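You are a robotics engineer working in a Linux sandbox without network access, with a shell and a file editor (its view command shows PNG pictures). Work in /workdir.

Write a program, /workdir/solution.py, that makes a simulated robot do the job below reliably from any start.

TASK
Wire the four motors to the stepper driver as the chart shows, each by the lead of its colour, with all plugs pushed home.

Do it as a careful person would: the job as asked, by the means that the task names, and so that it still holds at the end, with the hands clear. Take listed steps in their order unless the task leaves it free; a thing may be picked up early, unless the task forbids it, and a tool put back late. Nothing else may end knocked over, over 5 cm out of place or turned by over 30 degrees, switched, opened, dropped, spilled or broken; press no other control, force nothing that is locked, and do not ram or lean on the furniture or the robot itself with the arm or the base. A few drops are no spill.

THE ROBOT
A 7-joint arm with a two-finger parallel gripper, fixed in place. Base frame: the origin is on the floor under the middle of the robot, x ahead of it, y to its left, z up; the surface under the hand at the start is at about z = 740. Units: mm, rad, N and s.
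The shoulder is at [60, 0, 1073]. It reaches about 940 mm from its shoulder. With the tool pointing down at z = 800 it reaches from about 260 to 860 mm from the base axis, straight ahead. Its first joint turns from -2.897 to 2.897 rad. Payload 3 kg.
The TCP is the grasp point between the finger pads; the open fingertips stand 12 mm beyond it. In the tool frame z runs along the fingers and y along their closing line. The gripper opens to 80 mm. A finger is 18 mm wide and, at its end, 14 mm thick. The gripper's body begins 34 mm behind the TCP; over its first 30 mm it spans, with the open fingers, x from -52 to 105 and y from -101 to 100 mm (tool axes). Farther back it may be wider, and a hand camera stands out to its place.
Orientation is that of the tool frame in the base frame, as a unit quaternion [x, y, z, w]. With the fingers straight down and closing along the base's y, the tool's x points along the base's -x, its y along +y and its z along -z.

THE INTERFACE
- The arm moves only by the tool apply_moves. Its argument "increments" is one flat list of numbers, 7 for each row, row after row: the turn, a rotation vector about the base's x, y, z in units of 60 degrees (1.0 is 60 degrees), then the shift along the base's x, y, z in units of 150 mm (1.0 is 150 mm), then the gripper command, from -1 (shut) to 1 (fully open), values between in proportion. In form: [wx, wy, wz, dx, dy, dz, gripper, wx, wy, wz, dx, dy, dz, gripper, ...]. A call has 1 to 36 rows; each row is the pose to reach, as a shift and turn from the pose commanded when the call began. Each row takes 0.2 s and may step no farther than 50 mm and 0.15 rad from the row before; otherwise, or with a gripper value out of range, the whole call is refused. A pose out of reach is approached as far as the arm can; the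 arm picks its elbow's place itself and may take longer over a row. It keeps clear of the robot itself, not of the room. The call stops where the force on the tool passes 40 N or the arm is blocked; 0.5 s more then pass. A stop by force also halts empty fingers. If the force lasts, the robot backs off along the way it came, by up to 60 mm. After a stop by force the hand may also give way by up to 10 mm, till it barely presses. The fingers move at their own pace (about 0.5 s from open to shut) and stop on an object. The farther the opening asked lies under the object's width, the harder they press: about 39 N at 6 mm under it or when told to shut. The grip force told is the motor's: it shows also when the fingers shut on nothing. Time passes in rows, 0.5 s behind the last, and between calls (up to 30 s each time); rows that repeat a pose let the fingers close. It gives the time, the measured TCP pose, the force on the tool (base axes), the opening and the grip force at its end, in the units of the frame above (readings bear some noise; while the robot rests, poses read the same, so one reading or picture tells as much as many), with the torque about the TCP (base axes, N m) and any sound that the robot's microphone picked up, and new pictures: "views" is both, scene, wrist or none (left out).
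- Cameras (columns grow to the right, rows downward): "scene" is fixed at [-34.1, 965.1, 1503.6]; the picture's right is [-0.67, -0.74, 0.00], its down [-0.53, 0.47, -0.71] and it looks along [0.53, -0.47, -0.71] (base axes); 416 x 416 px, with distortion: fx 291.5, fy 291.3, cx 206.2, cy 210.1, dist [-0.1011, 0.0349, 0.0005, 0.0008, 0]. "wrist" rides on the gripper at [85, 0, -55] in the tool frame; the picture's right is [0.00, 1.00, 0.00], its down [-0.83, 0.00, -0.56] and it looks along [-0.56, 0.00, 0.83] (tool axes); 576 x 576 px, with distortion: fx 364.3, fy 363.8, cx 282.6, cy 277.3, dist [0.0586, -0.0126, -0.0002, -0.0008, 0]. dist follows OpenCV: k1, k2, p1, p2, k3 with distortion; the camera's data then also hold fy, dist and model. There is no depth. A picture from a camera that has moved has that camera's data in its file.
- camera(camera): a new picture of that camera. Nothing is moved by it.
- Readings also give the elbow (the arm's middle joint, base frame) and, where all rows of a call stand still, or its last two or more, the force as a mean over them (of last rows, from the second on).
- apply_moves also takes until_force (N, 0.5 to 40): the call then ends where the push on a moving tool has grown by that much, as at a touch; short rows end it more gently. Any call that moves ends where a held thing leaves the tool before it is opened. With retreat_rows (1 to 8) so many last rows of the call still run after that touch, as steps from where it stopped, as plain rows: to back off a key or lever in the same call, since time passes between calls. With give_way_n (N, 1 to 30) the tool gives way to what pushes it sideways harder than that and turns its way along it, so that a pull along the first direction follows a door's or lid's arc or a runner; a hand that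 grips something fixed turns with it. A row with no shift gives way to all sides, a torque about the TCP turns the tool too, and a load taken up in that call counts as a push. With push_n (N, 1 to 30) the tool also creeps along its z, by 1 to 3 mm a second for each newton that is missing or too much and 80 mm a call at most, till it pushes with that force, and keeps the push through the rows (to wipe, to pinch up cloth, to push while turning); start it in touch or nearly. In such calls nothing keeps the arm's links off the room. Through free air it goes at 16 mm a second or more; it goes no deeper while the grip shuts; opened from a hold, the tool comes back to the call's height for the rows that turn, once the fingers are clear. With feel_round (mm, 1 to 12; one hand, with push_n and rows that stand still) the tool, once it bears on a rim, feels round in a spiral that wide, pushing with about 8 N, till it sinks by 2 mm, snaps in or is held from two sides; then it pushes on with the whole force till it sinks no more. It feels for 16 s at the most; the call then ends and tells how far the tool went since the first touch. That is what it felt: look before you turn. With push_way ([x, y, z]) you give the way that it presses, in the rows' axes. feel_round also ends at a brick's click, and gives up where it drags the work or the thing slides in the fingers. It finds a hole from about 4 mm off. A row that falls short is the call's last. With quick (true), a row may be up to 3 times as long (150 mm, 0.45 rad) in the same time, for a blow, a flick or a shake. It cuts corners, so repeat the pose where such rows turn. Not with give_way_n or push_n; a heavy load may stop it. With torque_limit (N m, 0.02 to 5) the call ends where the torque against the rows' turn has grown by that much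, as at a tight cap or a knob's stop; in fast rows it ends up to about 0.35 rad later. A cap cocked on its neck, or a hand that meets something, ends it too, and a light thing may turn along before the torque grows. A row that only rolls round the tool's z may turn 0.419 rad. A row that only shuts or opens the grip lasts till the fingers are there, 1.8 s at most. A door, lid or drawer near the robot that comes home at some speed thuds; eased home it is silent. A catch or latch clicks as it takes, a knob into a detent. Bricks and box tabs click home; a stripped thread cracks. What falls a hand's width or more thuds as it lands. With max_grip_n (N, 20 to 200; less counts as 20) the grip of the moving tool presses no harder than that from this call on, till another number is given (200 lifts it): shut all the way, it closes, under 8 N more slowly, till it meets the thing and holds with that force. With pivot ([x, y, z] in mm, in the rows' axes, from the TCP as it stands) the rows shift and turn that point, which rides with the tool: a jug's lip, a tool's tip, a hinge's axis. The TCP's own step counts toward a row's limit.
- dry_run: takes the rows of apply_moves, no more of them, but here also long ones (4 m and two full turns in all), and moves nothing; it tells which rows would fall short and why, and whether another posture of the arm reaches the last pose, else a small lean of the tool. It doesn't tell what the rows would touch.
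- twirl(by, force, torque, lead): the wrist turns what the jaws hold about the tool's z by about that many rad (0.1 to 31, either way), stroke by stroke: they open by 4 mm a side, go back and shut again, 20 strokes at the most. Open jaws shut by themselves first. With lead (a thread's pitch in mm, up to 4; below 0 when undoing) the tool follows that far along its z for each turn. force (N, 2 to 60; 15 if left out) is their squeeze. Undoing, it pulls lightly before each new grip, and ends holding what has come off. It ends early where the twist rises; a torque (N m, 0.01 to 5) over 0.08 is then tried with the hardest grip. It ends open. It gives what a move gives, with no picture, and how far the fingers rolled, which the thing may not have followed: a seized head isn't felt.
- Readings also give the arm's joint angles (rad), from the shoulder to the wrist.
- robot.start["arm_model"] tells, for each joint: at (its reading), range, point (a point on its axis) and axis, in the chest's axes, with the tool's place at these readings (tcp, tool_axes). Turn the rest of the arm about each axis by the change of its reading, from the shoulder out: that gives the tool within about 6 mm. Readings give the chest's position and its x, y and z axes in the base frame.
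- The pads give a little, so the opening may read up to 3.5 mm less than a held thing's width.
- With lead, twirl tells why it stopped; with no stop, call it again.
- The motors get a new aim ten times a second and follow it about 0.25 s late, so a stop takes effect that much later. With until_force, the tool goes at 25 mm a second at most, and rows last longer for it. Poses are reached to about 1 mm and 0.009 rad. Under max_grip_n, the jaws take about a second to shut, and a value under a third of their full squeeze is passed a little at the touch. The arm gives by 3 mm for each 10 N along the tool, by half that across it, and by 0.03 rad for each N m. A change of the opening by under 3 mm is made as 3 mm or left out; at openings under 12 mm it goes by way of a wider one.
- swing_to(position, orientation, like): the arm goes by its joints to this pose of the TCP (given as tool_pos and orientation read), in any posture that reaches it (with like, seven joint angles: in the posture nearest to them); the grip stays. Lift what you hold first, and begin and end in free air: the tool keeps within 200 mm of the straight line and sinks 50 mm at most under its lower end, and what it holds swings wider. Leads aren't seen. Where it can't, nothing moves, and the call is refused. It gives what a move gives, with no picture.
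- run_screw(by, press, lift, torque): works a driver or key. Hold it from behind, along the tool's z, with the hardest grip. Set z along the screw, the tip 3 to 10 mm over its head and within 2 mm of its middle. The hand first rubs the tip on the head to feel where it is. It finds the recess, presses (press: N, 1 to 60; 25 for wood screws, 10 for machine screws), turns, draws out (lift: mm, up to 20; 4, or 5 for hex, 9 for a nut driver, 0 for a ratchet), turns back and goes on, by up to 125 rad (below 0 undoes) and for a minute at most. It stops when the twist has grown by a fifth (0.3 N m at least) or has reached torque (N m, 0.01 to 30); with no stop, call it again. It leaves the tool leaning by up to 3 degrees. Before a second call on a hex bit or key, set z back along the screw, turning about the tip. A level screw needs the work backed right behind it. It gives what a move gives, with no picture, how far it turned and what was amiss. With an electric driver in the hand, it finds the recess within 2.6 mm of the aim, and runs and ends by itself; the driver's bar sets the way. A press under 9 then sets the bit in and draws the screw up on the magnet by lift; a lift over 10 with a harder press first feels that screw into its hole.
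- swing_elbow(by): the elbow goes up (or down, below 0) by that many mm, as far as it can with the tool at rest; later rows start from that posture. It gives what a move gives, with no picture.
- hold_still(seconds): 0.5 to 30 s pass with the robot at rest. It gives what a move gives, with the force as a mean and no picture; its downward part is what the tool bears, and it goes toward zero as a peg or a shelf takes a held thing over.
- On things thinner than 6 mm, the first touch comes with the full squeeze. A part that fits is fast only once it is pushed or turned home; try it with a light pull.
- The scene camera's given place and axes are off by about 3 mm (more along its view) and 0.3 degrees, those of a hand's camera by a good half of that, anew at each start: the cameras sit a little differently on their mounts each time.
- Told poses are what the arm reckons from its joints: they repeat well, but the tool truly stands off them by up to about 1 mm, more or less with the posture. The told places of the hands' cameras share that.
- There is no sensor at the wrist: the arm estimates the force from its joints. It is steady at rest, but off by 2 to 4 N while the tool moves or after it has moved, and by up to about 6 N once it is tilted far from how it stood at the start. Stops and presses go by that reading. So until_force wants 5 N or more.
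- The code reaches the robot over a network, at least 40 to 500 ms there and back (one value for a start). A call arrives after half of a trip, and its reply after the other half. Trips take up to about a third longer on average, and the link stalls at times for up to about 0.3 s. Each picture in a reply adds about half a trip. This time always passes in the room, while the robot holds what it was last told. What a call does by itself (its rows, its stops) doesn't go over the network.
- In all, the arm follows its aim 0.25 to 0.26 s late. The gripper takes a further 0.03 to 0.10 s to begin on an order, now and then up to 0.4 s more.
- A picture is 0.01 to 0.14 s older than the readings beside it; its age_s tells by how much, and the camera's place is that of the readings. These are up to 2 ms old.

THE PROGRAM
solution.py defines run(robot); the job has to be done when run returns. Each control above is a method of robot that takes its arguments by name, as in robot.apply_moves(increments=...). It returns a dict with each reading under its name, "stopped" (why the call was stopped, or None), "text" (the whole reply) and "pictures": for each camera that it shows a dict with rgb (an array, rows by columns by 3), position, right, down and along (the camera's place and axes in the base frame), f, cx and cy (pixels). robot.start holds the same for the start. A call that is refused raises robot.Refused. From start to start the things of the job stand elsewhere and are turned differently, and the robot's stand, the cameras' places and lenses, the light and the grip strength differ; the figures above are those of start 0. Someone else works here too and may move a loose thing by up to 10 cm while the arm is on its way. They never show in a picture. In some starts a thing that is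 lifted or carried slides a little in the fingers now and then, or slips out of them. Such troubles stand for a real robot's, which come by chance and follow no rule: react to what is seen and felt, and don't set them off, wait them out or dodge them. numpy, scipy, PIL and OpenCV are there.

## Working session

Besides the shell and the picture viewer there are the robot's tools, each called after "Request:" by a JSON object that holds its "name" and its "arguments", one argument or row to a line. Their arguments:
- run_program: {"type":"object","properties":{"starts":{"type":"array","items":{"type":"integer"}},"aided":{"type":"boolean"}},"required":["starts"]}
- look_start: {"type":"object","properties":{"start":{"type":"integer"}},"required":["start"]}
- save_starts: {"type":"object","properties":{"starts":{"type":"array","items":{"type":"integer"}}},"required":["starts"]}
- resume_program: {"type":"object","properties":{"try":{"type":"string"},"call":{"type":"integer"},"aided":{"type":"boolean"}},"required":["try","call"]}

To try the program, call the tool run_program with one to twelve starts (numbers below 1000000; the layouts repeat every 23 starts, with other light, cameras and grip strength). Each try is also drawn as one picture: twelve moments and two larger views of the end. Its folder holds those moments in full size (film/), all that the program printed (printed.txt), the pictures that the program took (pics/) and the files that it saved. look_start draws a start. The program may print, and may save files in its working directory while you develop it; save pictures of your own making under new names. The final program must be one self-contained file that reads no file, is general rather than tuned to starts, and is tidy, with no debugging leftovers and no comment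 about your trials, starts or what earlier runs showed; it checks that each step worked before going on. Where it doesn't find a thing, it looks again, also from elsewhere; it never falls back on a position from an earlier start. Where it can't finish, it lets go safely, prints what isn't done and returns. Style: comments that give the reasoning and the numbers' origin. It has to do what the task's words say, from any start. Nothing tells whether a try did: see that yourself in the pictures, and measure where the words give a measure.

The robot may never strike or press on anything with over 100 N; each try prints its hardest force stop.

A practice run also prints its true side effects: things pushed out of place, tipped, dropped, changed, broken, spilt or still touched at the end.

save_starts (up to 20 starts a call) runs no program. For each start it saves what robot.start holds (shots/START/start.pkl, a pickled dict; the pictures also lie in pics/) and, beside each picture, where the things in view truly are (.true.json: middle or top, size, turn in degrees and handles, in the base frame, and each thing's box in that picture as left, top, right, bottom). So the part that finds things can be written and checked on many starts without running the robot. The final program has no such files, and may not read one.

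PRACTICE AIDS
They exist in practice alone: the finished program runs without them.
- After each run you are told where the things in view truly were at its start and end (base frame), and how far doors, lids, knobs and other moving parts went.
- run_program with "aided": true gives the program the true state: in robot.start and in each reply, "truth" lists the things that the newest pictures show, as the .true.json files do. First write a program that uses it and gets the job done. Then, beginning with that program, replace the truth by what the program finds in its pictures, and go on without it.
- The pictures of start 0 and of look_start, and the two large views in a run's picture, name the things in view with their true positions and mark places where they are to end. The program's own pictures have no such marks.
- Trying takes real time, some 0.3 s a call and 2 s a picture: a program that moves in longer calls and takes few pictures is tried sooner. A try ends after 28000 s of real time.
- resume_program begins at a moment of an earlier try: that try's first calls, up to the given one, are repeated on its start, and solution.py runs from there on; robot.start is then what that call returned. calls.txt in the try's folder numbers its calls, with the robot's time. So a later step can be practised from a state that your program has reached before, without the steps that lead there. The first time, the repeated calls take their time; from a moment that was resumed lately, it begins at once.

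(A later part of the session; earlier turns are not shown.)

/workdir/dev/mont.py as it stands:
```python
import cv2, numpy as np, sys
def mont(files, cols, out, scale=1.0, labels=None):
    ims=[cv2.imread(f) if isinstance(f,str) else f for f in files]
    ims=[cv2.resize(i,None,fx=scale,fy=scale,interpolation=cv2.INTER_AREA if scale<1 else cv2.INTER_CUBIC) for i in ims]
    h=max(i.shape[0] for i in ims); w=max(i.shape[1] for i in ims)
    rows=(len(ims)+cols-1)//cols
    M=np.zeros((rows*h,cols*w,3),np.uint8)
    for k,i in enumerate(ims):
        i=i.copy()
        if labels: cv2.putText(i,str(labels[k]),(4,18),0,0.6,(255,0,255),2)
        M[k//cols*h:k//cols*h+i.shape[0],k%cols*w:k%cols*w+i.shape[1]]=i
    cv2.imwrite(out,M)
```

```bash
cd /workdir; cat > dev/geo.py <<'E'
import cv2, numpy as np, json, pickle, glob, os
def load(png):
    c=json.load(open(png[:-4]+'.json'))
    c={k:(np.array(v,float) if isinstance(v,list) else v) for k,v in c.items()}
    c['rgb']=cv2.imread(png)[:,:,::-1].copy()
    return c
def Rcam(c): 
    R=np.array([c['right'],c['down'],c['along']],float)
    u,_,v=np.linalg.svd(R); return u@v
def project(c,P):
    P=np.asarray(P,float); q=(P-c['position'])@Rcam(c).T
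    z=np.maximum(q[...,2],1e-3); x=q[...,0]/z; y=q[...,1]/z
    k1,k2,p1,p2,k3=c.get('dist',np.zeros(5)); r2=np.minimum(x*x+y*y,3)
    d=1+k1*r2+k2*r2*r2+k3*r2**3
    xd=x*d+2*p1*x*y+p2*(r2+2*x*x); yd=y*d+p1*(r2+2*y*y)+2*p2*x*y
    return np.stack([c['f']*xd+c['cx'],c.get('fy',c['f'])*yd+c['cy']],-1)
def ray(c,uv):
    uv=np.asarray(uv,float).reshape(-1,1,2)
    K=np.array([[c['f'],0,c['cx']],[0,c.get('fy',c['f']),c['cy']],[0,0,1]])
    n=cv2.undistortPoints(uv,K,np.array(c.get('dist',np.zeros(5)),float)).reshape(-1,2)
    d=np.c_[n,np.ones(len(n))]@Rcam(c)
    return d/np.linalg.norm(d,axis=1,keepdims=True)
def onz(c,uv,z):
    d=ray(c,uv); t=(z-c['position'][2])/d[:,2]
    return c['position']+d*t[:,None]
def onplane(c,uv,p0,n):
    d=ray(c,uv); t=((np.array(p0)-c['position'])@n)/(d@n)
    return c['position']+d*t[:,None]
def tri(cs,uvs):
    A=np.zeros((3,3));b=np.zeros(3)
    for c,uv in zip(cs,uvs):
        d=ray(c,uv)[0];M=np.eye(3)-np.outer(d,d);A+=M;b+=M@c['position']
    P=np.linalg.solve(A,b)
    return P,[np.round(project(c,P)-uv,1) for c,uv in zip(cs,uvs)]
def rectify(c,o,a,b,ar,br,res):
    A,B=np.meshgrid(np.arange(ar[0],ar[1],res),np.arange(br[0],br[1],res))
    P=np.array(o,float)+A[...,None]*np.array(a)+B[...,None]*np.array(b)
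    uv=project(c,P).astype(np.float32)
    return cv2.remap(c['rgb'],uv[...,0],uv[...,1],cv2.INTER_CUBIC)
def save(f,rgb): cv2.imwrite(f,np.ascontiguousarray(rgb[:,:,::-1]))
E
python3 -c "
import sys; sys.path.insert(0,'dev')
from geo import *
c=load('shots/0/pics/000_wrist.png')
print(onz(c,[[515,270],[455,305],[400,345],[320,395],[270,435],[235,448]],770))
c=load('shots/4/pics/000_wrist.png')
save('dev/a.png',cv2.resize(c['rgb'][150:470,200:576],None,fx=3,fy=3,interpolation=cv2.INTER_CUBIC))
"
```

```text
[[342.2595193  759.73311591 770.        ]
 [397.71540505 702.13526939 770.        ]
 [471.83074698 643.29912598 770.        ]
 [584.22291219 534.32957415 770.        ]
 [693.27038386 451.62322219 770.        ]
 [732.81483331 386.83747481 770.        ]]
```

View /workdir/dev/a.png

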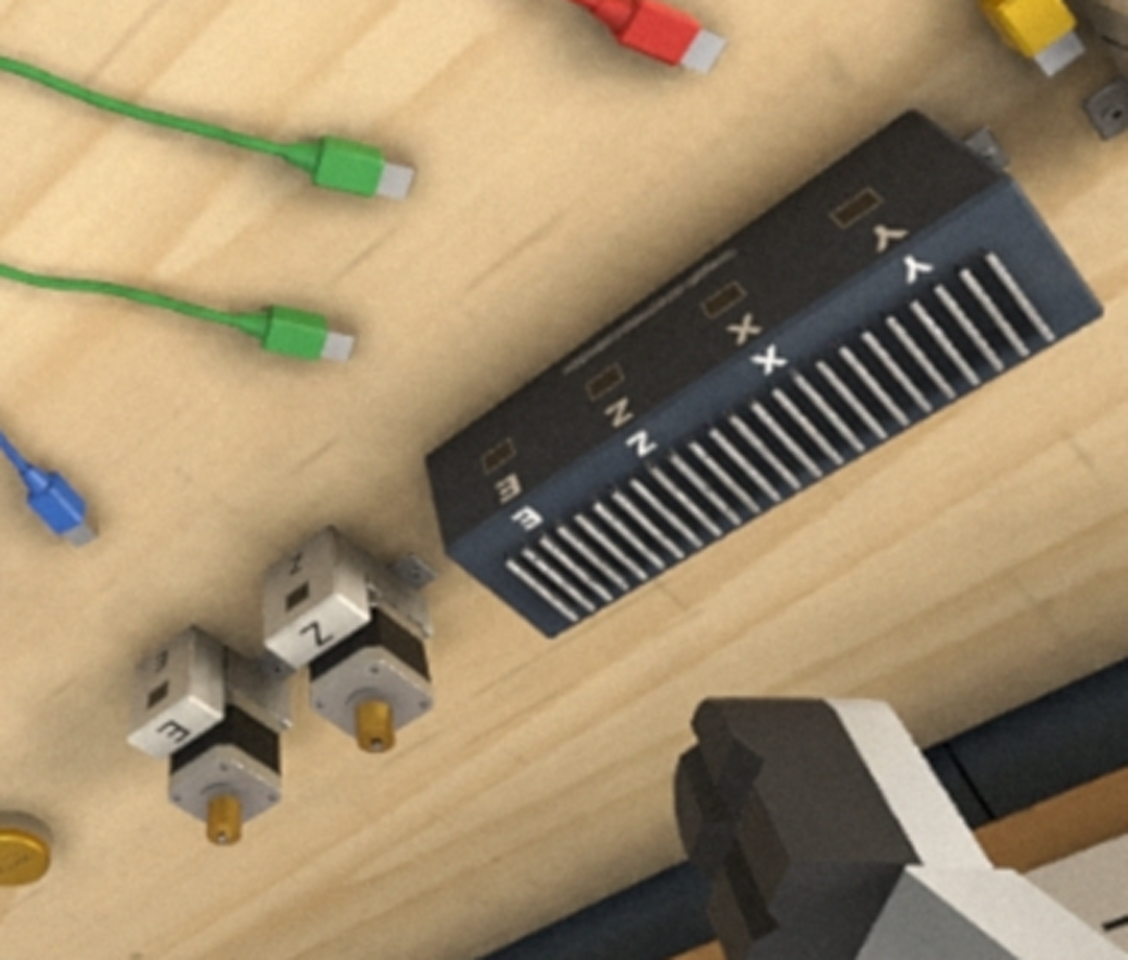

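```bash
cd /workdir; cat > dev/base.py <<'E'
import numpy as np, cv2, pickle
from scipy.spatial.transform import Rotation as Rot
UP=np.array([0,0,1.])
class Arm:
    def __init__(s,robot):
        s.r=robot; s.last=robot.start; s.grip=1.0; s.sync()
    def sync(s):
        s.p=np.array(s.last['tool_pos'],float); s.R=Rot.from_quat(s.last['orientation']).as_matrix()
    def go(s,p=None,R=None,grip=None,step=40,turn=0.12,hold=1,views=None,**kw):
        p=s.p if p is None else np.array(p,float); R=s.R if R is None else R
        if grip is not None: s.grip=grip
        while True:
            d=p-s.p; w=Rot.from_matrix(R@s.R.T).as_rotvec()
            n=max(1,int(np.ceil(max(np.linalg.norm(d)/step,np.linalg.norm(w)/turn))))
            m=min(n,36-hold)
            fr=[(i+1)/n for i in range(m)]; fr+= [fr[-1]]*(hold if m==n else 0)
            rows=[]
            for f in fr: rows+=list(w*f/(np.pi/3))+list(d*f/150)+[s.grip]
            k=dict(kw)
            if views and m==n: k['views']=views
            s.last=s.r.apply_moves(increments=[float(x) for x in rows],**k)
            if s.last['stopped']:
                print('STOP',s.last['stopped']); s.sync(); return s.last
            s.p=s.p+d*fr[-1]; s.R=Rot.from_rotvec(w*fr[-1]).as_matrix()@s.R
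            if m==n: return s.last
def tool(yaw,pitch=0.):
    # fingers down, camera behind, looking along yaw; pitch leans the fingertips forward
    f=np.array([np.cos(yaw),np.sin(yaw),0]); l=np.cross(UP,f)
    z=-UP*np.cos(pitch)+f*np.sin(pitch)
    return np.c_[np.cross(l,z),l,z]
E
cat dev/base.py > solution.py; cat >> solution.py <<'E'
def run(robot):
    a=Arm(robot)
    yaw=np.radians(47); v=np.array([np.cos(yaw),np.sin(yaw),0]); u=np.array([v[1],-v[0],0])
    o=np.array([528,589,0.])
    for (du,dv,z,pt,dy) in [(0,-100,1000,0,0),(-220,-100,950,0,0),(-220,-70,850,20,0),(-220,-60,810,40,0),(-190,-50,810,40,25),(-50,-60,810,40,0),(50,-60,810,40,0),(50,-60,860,10,0),(200,-60,810,40,0),(200,-70,880,10,0)]:
        r=a.go(o+u*du+v*dv+UP*z,tool(yaw+np.radians(dy),np.radians(pt)),views='wrist',hold=2)
        print(r['text']); print(a.p)
    # plug close-ups
    P=np.array([295,621,0.]); y=np.radians(15); f=np.array([np.cos(y),np.sin(y),0])
    a.go(a.p+UP*60)
    a.go(P+UP*900,tool(y,0))
    for (d,z,pt,dy) in [(0,830,0,0),(0,785,0,0),(30,800,-30,0),(0,790,20,80),(0,790,20,110)]:
        r=a.go(P+f*d+UP*z,tool(y+np.radians(dy),np.radians(pt)),views='wrist',hold=2)
        print(r['text']); print(a.p)
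    r=a.go(P+UP*900,tool(y,0),grip=-1,hold=4,views='both')
    print(r['text'])
    r=a.go(grip=-1+2*15/80,hold=4,views='wrist')
    print(r['text'])
E
```

```text
(no output)
```

Request:
{"name": "run_program", "arguments": {
  "starts": [0]
}}

```text
start 0: the program ran to its end; ended at 41 s after 19 calls; force stops 0; side effects: none; picture: runs/004_start0/film.png
truly, at the start (base frame, mm): motor lead middle [409.0, 433.0, 744.0]; lead plug middle [438.0, 559.0, 747.0], turned -30.0 degrees; lead plug middle [499.0, 521.0, 747.0], turned -31.0 degrees; motor lead middle [478.0, 378.0, 744.0]; lead plug middle [553.0, 478.0, 747.0], turned -56.0 degrees; lead plug middle [600.0, 423.0, 747.0], turned -51.0 degrees; motor lead middle [603.0, 245.0, 743.0]; lead plug middle [640.0, 367.0, 747.0], turned -33.0 degrees; lead plug middle [700.0, 328.0, 747.0], turned -33.0 degrees; motor lead middle [167.0, 625.0, 743.0]; lead plug middle [277.0, 691.0, 747.0], turned -75.0 degrees; lead plug middle [295.0, 621.0, 747.0], turned -75.0 degrees
truly, at the end (base frame, mm): motor lead middle [409.0, 433.0, 744.0]; lead plug middle [438.0, 559.0, 747.0], turned -30.0 degrees; lead plug middle [499.0, 521.0, 747.0], turned -31.0 degrees; motor lead middle [478.0, 378.0, 744.0]; lead plug middle [553.0, 478.0, 747.0], turned -56.0 degrees; lead plug middle [600.0, 423.0, 747.0], turned -51.0 degrees; motor lead middle [167.0, 625.0, 743.0]; lead plug middle [277.0, 691.0, 747.0], turned -75.0 degrees; lead plug middle [295.0, 621.0, 747.0], turned -75.0 degrees
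he tool's z of: [1.571, -5.236]
chest position: [-0.0, -0.0, 1073.0]
chest axes: [[1.0, 0.0, 0.0], [0.0, 1.0, 0.0], [0.0, 0.0, 1.0]]
[295. 621. 785.]
t: 28.6
tool_pos: [324.5, 628.7, 799.9]
orientation: [-0.126, 0.957, -0.034, -0.257]
force: [-1.6, -0.7, -0.1]
mean force: [-1.48, -1.16, 0.18]
moment: [0.02, -0.17, -0.06]
grip_width: 80.1
grip_force: 0.1
joint angles: [0.682, 1.108, 0.607, 1.208, -0.164, 1.304, 0.902]
elbow: [273.0, 234.0, 1153.0]
joints allow a turn about the tool's z of: [1.396, -4.887]
chest position: [-0.0, -0.0, 1073.0]
chest axes: [[1.0, 0.0, 0.0], [0.0, 1.0, 0.0], [0.0, 0.0, 1.0]]
[323.97777479 628.76457135 800.        ]
t: 32.4
tool_pos: [294.9, 620.6, 790.1]
orientation: [0.726, -0.666, -0.128, -0.116]
force: [-0.2, 0.9, 0.5]
mean force: [-0.45, 0.89, 0.55]
moment: [-0.29, 0.0, -0.05]
grip_width: 80.1
grip_force: 0.0
joint angles: [0.515, 0.88, 0.642, 1.894, -0.871, 0.318, 0.052]
elbow: [284.1, 183.9, 1223.9]
joints allow a turn about the tool's z of: [3.316, -3.84]
chest position: [-0.0, -0.0, 1073.0]
chest axes: [[1.0, 0.0, 0.0], [0.0, 1.0, 0.0], [0.0, 0.0, 1.0]]
[295. 621. 790.]
t: 34.5
tool_pos: [295.6, 620.7, 789.9]
orientation: [0.874, -0.453, -0.155, -0.082]
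force: [-0.2, -0.5, 0.0]
mean force: [-0.33, -0.31, 0.58]
moment: [-0.13, -0.11, 0.04]
grip_width: 80.1
grip_force: 0.0
joint angles: [0.326, 1.049, 0.876, 1.824, -0.826, 0.538, -0.62]
elbow: [323.8, 155.9, 1185.0]
joints allow a turn about the tool's z of: [3.84, -3.142]
chest position: [-0.0, -0.0, 1073.0]
chest axes: [[1.0, 0.0, 0.0], [0.0, 1.0, 0.0], [0.0, 0.0, 1.0]]
[295. 621. 790.]
t: 39.3
tool_pos: [295.5, 621.0, 899.8]
orientation: [-0.131, 0.991, 0.0, 0.001]
force: [0.0, -0.9, 0.4]
mean force: [0.22, -0.65, 0.2]
moment: [0.13, 0.01, 0.02]
grip_width: 0.0
grip_force: 27.4
joint angles: [0.717, 0.628, 0.565, 1.738, -0.417, 0.895, 1.197]
elbow: [213.9, 192.1, 1287.9]
joints allow a turn about the tool's z of: [1.047, -5.236]
chest position: [-0.0, -0.0, 1073.0]
chest axes: [[1.0, 0.0, 0.0], [0.0, 1.0, 0.0], [0.0, 0.0, 1.0]]
t: 41.4
tool_pos: [295.5, 621.0, 899.8]
orientation: [-0.131, 0.991, 0.0, 0.001]
force: [0.1, -0.7, 0.3]
mean force: [0.13, -0.73, 0.2]
moment: [0.1, 0.02, 0.0]
grip_width: 15.0
grip_force: 0.1
joint angles: [0.717, 0.628, 0.565, 1.738, -0.417, 0.895, 1.197]
elbow: [213.9, 192.1, 1287.9]
joints allow a turn about the tool's z of: [1.047, -5.236]
chest position: [-0.0, -0.0, 1073.0]
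chest axes: [[1.0, 0.0, 0.0], [0.0, 1.0, 0.0], [0.0, 0.0, 1.0]]
```

```bash
cd /workdir; ls runs/004_start0 runs/004_start0/pics; cat runs/004_start0/calls.txt | cut -c1-200; grep -E "tool_pos|^\[|joint ang" runs/004_start0/printed.txt; python3 -c "
import sys,glob; sys.path.insert(0,'dev')
from mont import *
f=sorted(glob.glob('runs/004_start0/pics/*wrist.png')); print(f)
mont(f[0:9],3,'dev/a.png',1.0,[x[-13:-10] for x in f[0:9]])
mont(f[9:18],3,'dev/b.png',1.0,[x[-13:-10] for x in f[9:18]])
"
```

```text
runs/004_start0:
calls.txt
film
film.png
pics
printed.txt
solution.py

runs/004_start0/pics:
000_scene.json
000_scene.png
000_wrist.json
000_wrist.png
001_wrist.json
001_wrist.png
002_wrist.json
002_wrist.png
003_wrist.json
003_wrist.png
005_wrist.json
005_wrist.png
006_wrist.json
006_wrist.png
007_wrist.json
007_wrist.png
009_wrist.json
009_wrist.png
010_wrist.json
010_wrist.png
011_wrist.json
011_wrist.png
013_wrist.json
013_wrist.png
017_wrist.json
017_wrist.png
018_wrist.json
018_wrist.png
019_wrist.json
019_wrist.png
020_wrist.json
020_wrist.png
022_wrist.json
022_wrist.png
023_scene.json
023_scene.png
023_wrist.json
023_wrist.png
024_wrist.json
024_wrist.png
1 2.6 s apply_moves
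2 4.8 s apply_moves
3 6.5 s apply_moves
4 8.1 s apply_moves
5 9.9 s apply_moves
6 11.8 s apply_moves
7 13.4 s apply_moves
8 15.4 s apply_moves
9 17.5 s apply_moves
10 19.5 s apply_moves
11 20.8 s apply_moves
12 23.8 s apply_moves
13 25.1 s apply_moves
14 26.6 s apply_moves
15 28.6 s apply_moves
16 32.4 s apply_moves
17 34.5 s apply_moves
18 39.3 s apply_moves
19 41.4 s apply_moves
tool_pos: [460.4, 515.8, 999.9]
joint angles: [1.061, 0.386, -0.169, 1.737, 0.07, 1.026, 0.047]
[ 459.80016399  515.86462984 1000.        ]
tool_pos: [299.0, 665.9, 950.0]
joint angles: [1.271, 0.609, -0.056, 1.506, 0.033, 1.028, 0.389]
[298.90234964 665.90426905 950.        ]
tool_pos: [319.6, 687.8, 849.9]
joint angles: [1.377, 0.738, -0.176, 1.695, -0.072, 0.401, 0.51]
[319.36230044 687.8448801  850.        ]
tool_pos: [326.4, 694.8, 809.6]
joint angles: [1.658, 0.937, -0.511, 1.775, -0.127, -0.098, 0.778]
[326.18228404 695.15841712 810.        ]
tool_pos: [355.1, 681.7, 809.6]
joint angles: [1.054, 0.878, 0.014, 1.758, -0.571, -0.218, 0.4]
[354.94287869 682.01200333 810.        ]
tool_pos: [450.9, 578.5, 809.9]
joint angles: [1.288, 0.815, -0.37, 1.977, -0.236, -0.309, 0.555]
[450.51241332 579.21869591 810.        ]
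tool_pos: [523.7, 510.6, 809.4]
joint angles: [0.991, 0.787, -0.253, 1.993, -0.41, -0.36, 0.496]
[523.64778348 511.0188599  810.        ]
tool_pos: [524.1, 511.1, 860.4]
joint angles: [0.501, 0.661, 0.358, 1.784, -0.389, 0.581, 0.258]
[523.64778348 511.0188599  860.        ]
tool_pos: [633.2, 407.9, 809.7]
joint angles: [0.4, 0.815, 0.117, 1.918, -0.553, -0.29, 0.22]
[633.35083872 408.71910589 810.        ]
tool_pos: [626.7, 401.1, 879.4]
joint angles: [0.157, 0.674, 0.503, 1.758, -0.431, 0.646, 0.047]
[626.53085512 401.40556887 880.        ]
tool_pos: [295.3, 620.7, 829.5]
joint angles: [0.799, 0.731, 0.457, 1.737, -0.433, 0.773, 1.208]
[295. 621. 830.]
tool_pos: [295.1, 620.9, 784.6]
joint angles: [0.812, 0.824, 0.436, 1.71, -0.489, 0.717, 1.239]
[295. 621. 785.]
tool_pos: [324.5, 628.7, 799.9]
joint angles: [0.682, 1.108, 0.607, 1.208, -0.164, 1.304, 0.902]
[323.97777479 628.76457135 800.        ]
tool_pos: [294.9, 620.6, 790.1]
joint angles: [0.515, 0.88, 0.642, 1.894, -0.871, 0.318, 0.052]
[295. 621. 790.]
tool_pos: [295.6, 620.7, 789.9]
joint angles: [0.326, 1.049, 0.876, 1.824, -0.826, 0.538, -0.62]
[295. 621. 790.]
tool_pos: [295.5, 621.0, 899.8]
joint angles: [0.717, 0.628, 0.565, 1.738, -0.417, 0.895, 1.197]
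tool_pos: [295.5, 621.0, 899.8]
joint angles: [0.717, 0.628, 0.565, 1.738, -0.417, 0.895, 1.197]
['runs/004_start0/pics/000_wrist.png', 'runs/004_start0/pics/001_wrist.png', 'runs/004_start0/pics/002_wrist.png', 'runs/004_start0/pics/003_wrist.png', 'runs/004_start0/pics/005_wrist.png', 'runs/004_start0/pics/006_wrist.png', 'runs/004_start0/pics/007_wrist.png', 'runs/004_start0/pics/009_wrist.png', 'runs/004_start0/pics/010_wrist.png', 'runs/004_start0/pics/011_wrist.png', 'runs/004_start0/pics/013_wrist.png', 'runs/004_start0/pics/017_wrist.png', 'runs/004_start0/pics/018_wrist.png', 'runs/004_start0/pics/019_wrist.png', 'runs/004_start0/pics/020_wrist.png', 'runs/004_start0/pics/022_wrist.png', 'runs/004_start0/pics/023_wrist.png', 'runs/004_start0/pics/024_wrist.png']
```

View /workdir/dev/a.png

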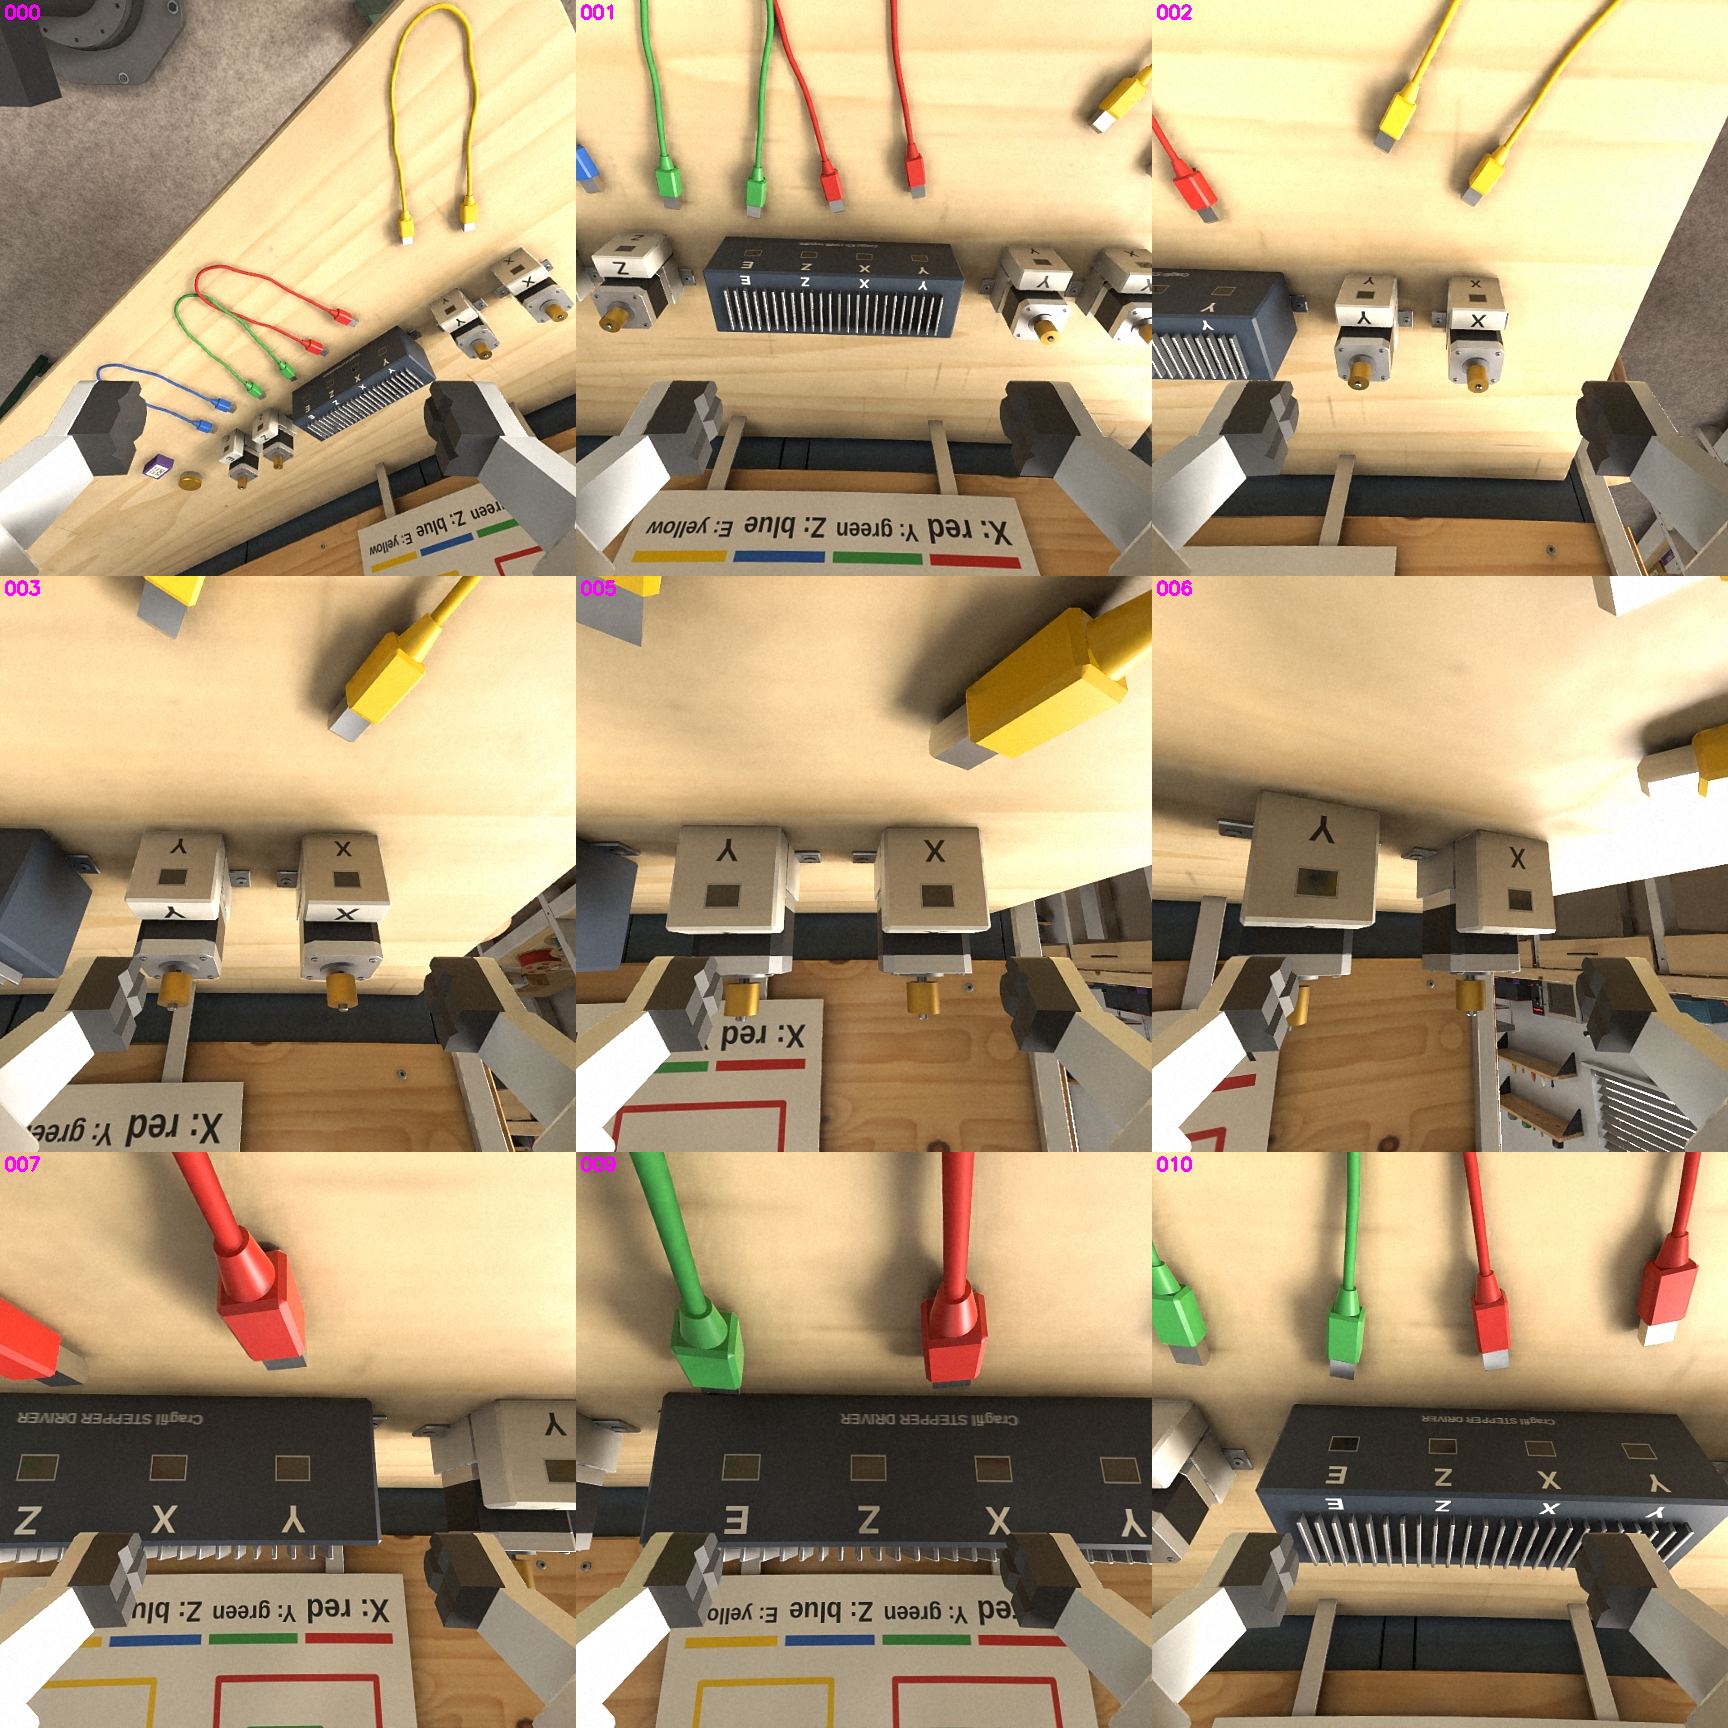

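View /workdir/dev/b.png

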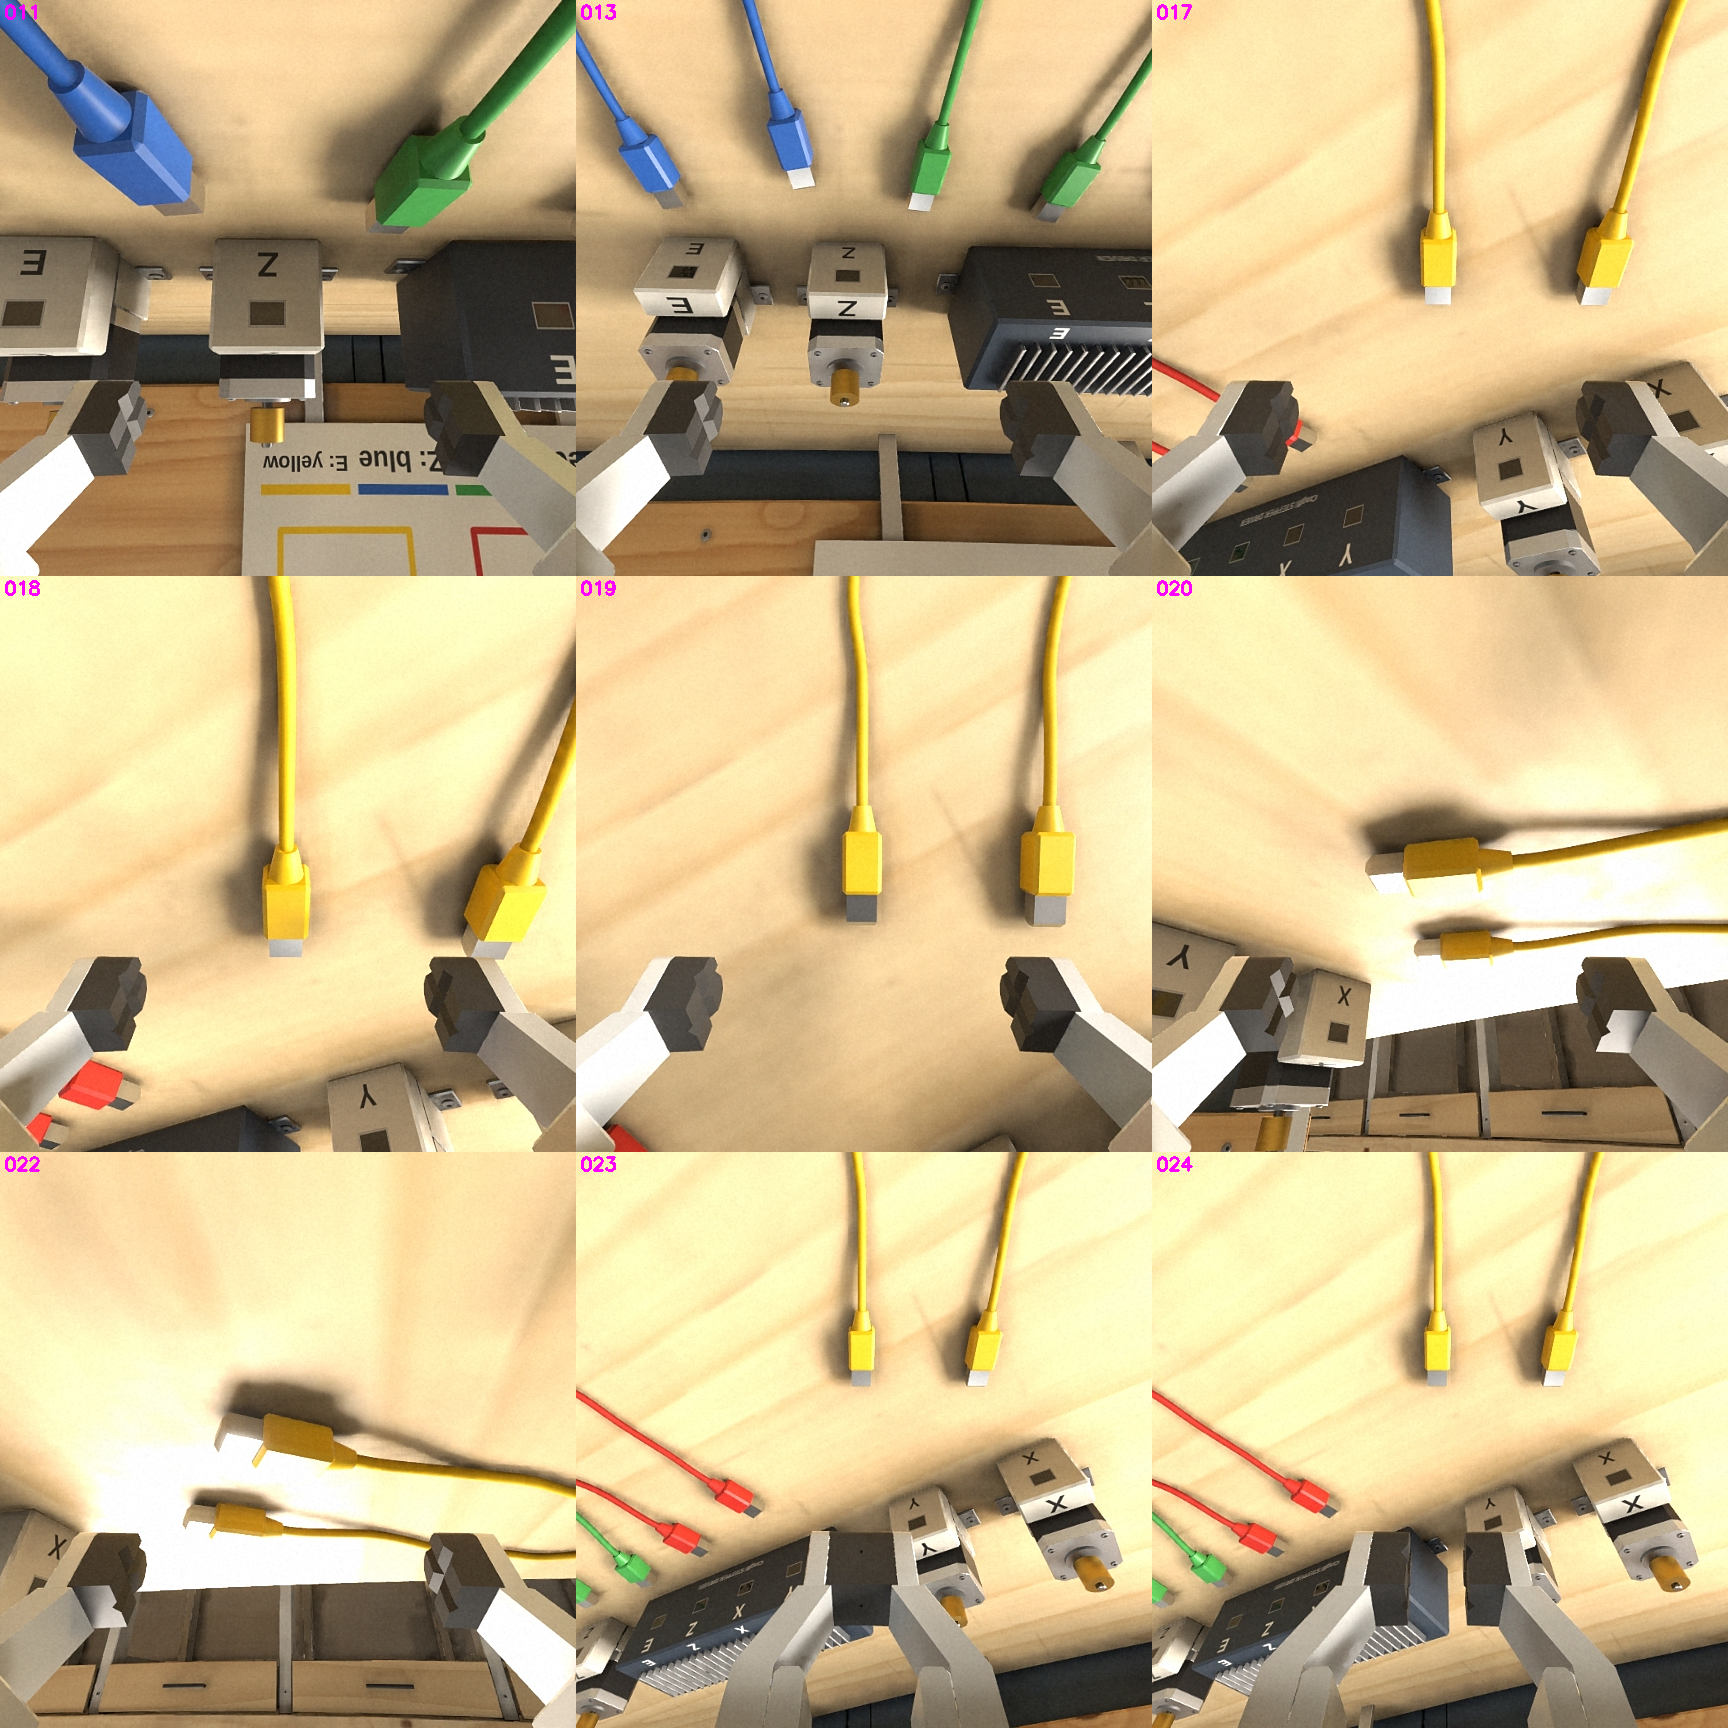

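```bash
cd /workdir; cat >> dev/geo.py <<'E'
def crop(c,x0,y0,x1,y1,k,gain=1.0,grid=20,gamma=1.0):
    im=c['rgb'] if isinstance(c,dict) else c
    a=im[y0:y1,x0:x1].astype(np.float32)
    a=np.clip(255*(np.clip(a*gain,0,255)/255)**gamma,0,255).astype(np.uint8)
    a=cv2.resize(a,None,fx=k,fy=k,interpolation=cv2.INTER_CUBIC)
    if grid:
        for x in range((x0//grid+1)*grid,x1,grid):
            X=int((x-x0+.5)*k); cv2.line(a,(X,0),(X,8),(255,0,255),1); cv2.putText(a,str(x),(X-12,20),0,0.4,(255,0,255),1)
        for y in range((y0//grid+1)*grid,y1,grid):
            Y=int((y-y0+.5)*k); cv2.line(a,(0,Y),(8,Y),(255,0,255),1); cv2.putText(a,str(y),(10,Y+4),0,0.4,(255,0,255),1)
    return a
def smont(ims,cols,out):
    from mont import mont
    mont([np.ascontiguousarray(i[:,:,::-1]) for i in ims],cols,out)
E
python3 -c "
import sys; sys.path.insert(0,'dev')
from geo import *
L=lambda n: load(f'runs/004_start0/pics/{n:03d}_wrist.png')
# socket Y of motor, centre
print(tri([L(3),L(5),L(6),L(2)],[[173,301],[146,320],[164,307],[218.5,298]]))
print(tri([L(3),L(5),L(6),L(2)],[[347,303],[360,320],[368,324],[325,298]]))
print(tri([L(7),L(9),L(10),L(1)],[[292,316],[545,318],[487,299],[343,258]]))
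print(tri([L(7),L(9),L(10),L(1)],[[169,316],[417,317],[388,297],[288,257]]))
print(tri([L(7),L(9),L(10),L(1)],[[37,316],[292,316],[290,294],[233,255]]))
print(tri([L(11),L(9),L(10),L(1)],[[552,316],[166,315],[192,292],[177,253]]))
print(tri([L(11),L(13),L(1)],[[267,313],[271,276],[49,248]]))
print(tri([L(11),L(13)],[[23,314],[107,272]]))
smont([crop(L(6),80,205,240,365,4,1.6),crop(L(9),220,250,380,410,4,2.2),crop(L(19),206,210,366,370,4,1),crop(L(20),205,220,365,380,4,1)],2,'dev/a.png')
"
```

```text
(array([402.98169725, 696.38241184, 772.67513469]), [array([2.1, 1.6]), array([ 5.1, -0.4]), array([ 2.8, -0.5]), array([-4.8, -1.3])])
(array([338.05307853, 757.35097455, 773.34558899]), [array([-0.6,  0.4]), array([1.7, 0. ]), array([-0.4, -0.1]), array([-0.3, -0.2])])
(array([479.51065736, 615.97253875, 773.24302723]), [array([0.8, 0.2]), array([-1.1,  0.2]), array([ 0.1, -0. ]), array([-0. , -0.3])])
(array([515.47801698, 581.41390327, 773.12126929]), [array([ 0.3, -0.2]), array([-0., -0.]), array([0.2, 0.4]), array([-0.2, -0.2])])
(array([550.80230779, 545.78745572, 773.11386617]), [array([ 0.8, -0.3]), array([ 0.7, -0.1]), array([0.6, 0.6]), array([-0.9, -0.3])])
(array([586.04653823, 510.73901081, 773.17708072]), [array([ 0.3, -1.3]), array([0.7, 0.7]), array([0.6, 0.4]), array([-0.8, -0.1])])
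(array([663.98337156, 433.10460516, 772.71323469]), [array([ 1.1, -1. ]), array([0.1, 0.1]), array([-0.8,  0.2])])
(array([726.27698837, 369.17895728, 773.6445981 ]), [array([0.7, 0.1]), array([-0.4, -0.2])])
```

View /workdir/dev/a.png

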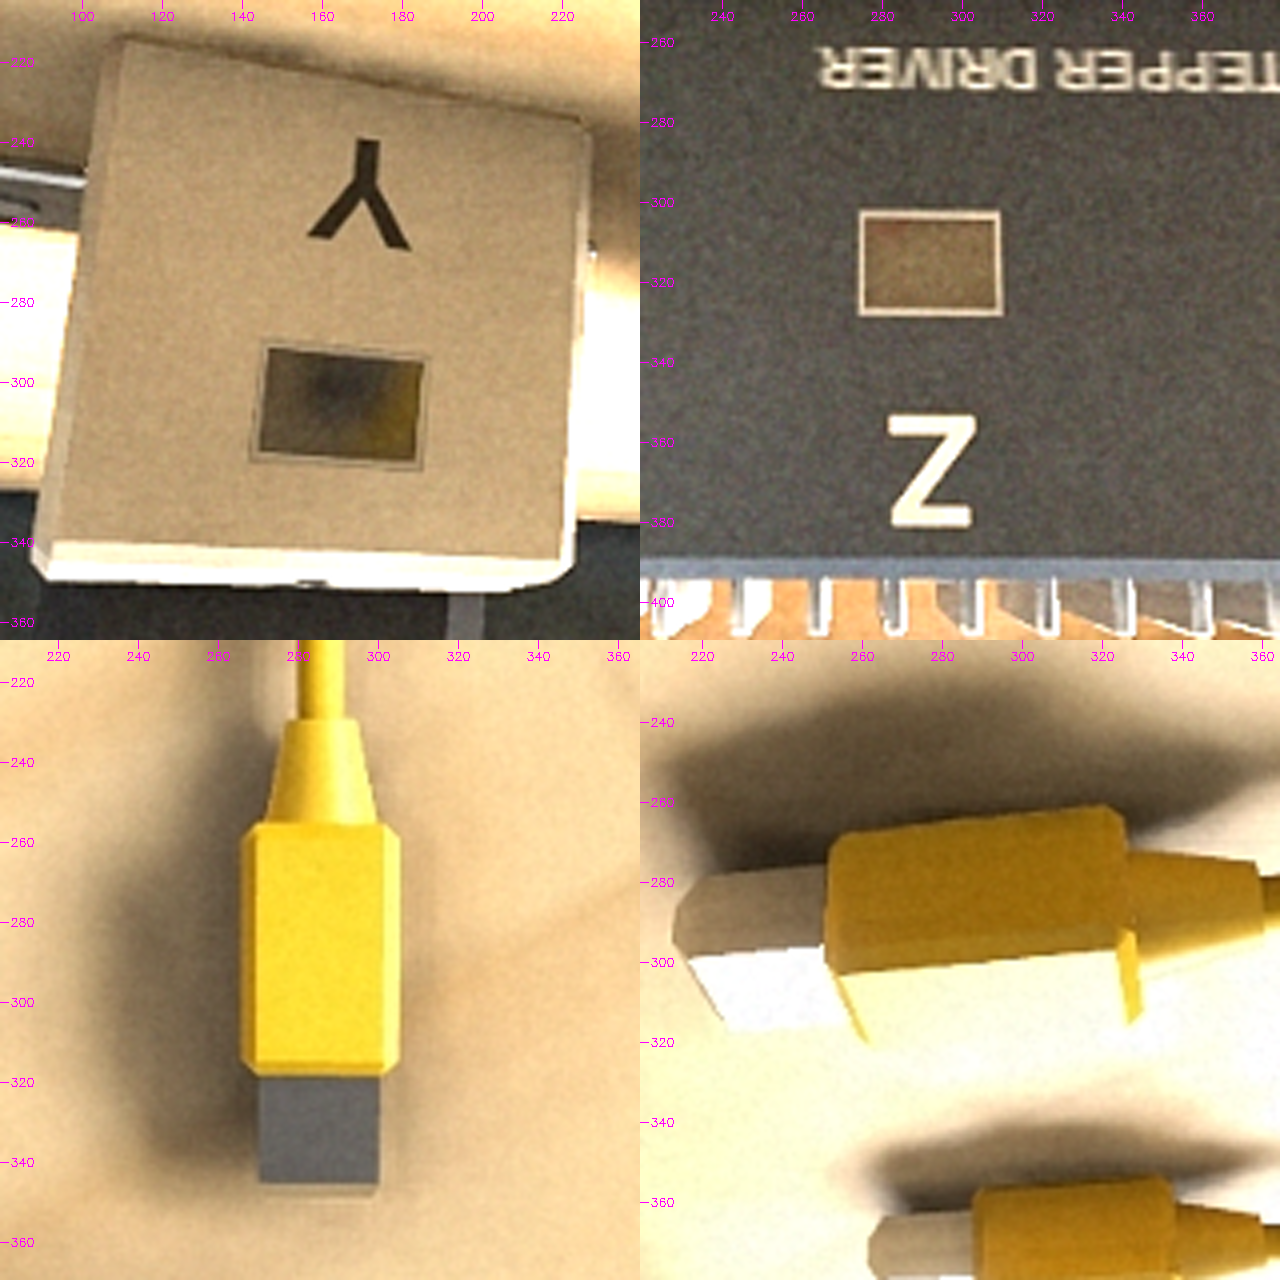

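```bash
cd /workdir; python3 -c "
import sys; sys.path.insert(0,'dev')
from geo import *
L=lambda n: load(f'runs/004_start0/pics/{n:03d}_wrist.png')
o=np.array([533,563.6,740]); y=np.radians(45.2); v=np.array([np.cos(y),np.sin(y),0]); u=np.array([v[1],-v[0],0]); Z=np.array([0,0,1.])
def G(im,ar,br,res,g=10):
    im=np.clip(255*(im/255.)**0.7,0,255).astype(np.uint8)
    for a in range(int(np.ceil(ar[0]/g))*g,ar[1],g):
        X=int((a-ar[0])/res); cv2.line(im,(X,0),(X,8),(255,0,255),1); cv2.putText(im,str(a),(X-12,20),0,0.4,(255,0,255),1)
    for b in range(int(np.ceil(br[0]/g))*g,br[1],g):
        Y=int((b-br[0])/res); cv2.line(im,(0,Y),(8,Y),(255,0,255),1); cv2.putText(im,str(-b),(10,Y+4),0,0.4,(255,0,255),1)
    return im
def F(n,ar,br=(-75,8),res=0.2): return G(rectify(L(n),o,u,-Z,ar,br,res),ar,br,res)
smont([F(5,(-310,-150)),F(7,(-160,0)),F(9,(-30,130)),F(11,(140,300))],2,'dev/a.png')
P=np.array([295,621,0.]); y=np.radians(15); f=np.array([np.cos(y),np.sin(y),0]); l=np.cross(Z,f)
def T(n,z): return G(rectify(L(n),P+Z*z,f,-l,(-30,30),(-15,15),0.1),(-30,30),(-15,15),0.1,5)
def S(n,s): return G(rectify(L(n),P+Z*747+l*s,f,-Z,(-30,30),(-15,15),0.1),(-30,30),(-15,15),0.1,5)
smont([T(19,754),T(19,751),T(19,747),T(18,754),T(18,751),T(17,754),S(20,-7.5),S(20,-6),S(22,-6)],3,'dev/b.png')
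"
```

```text
(no output)
```

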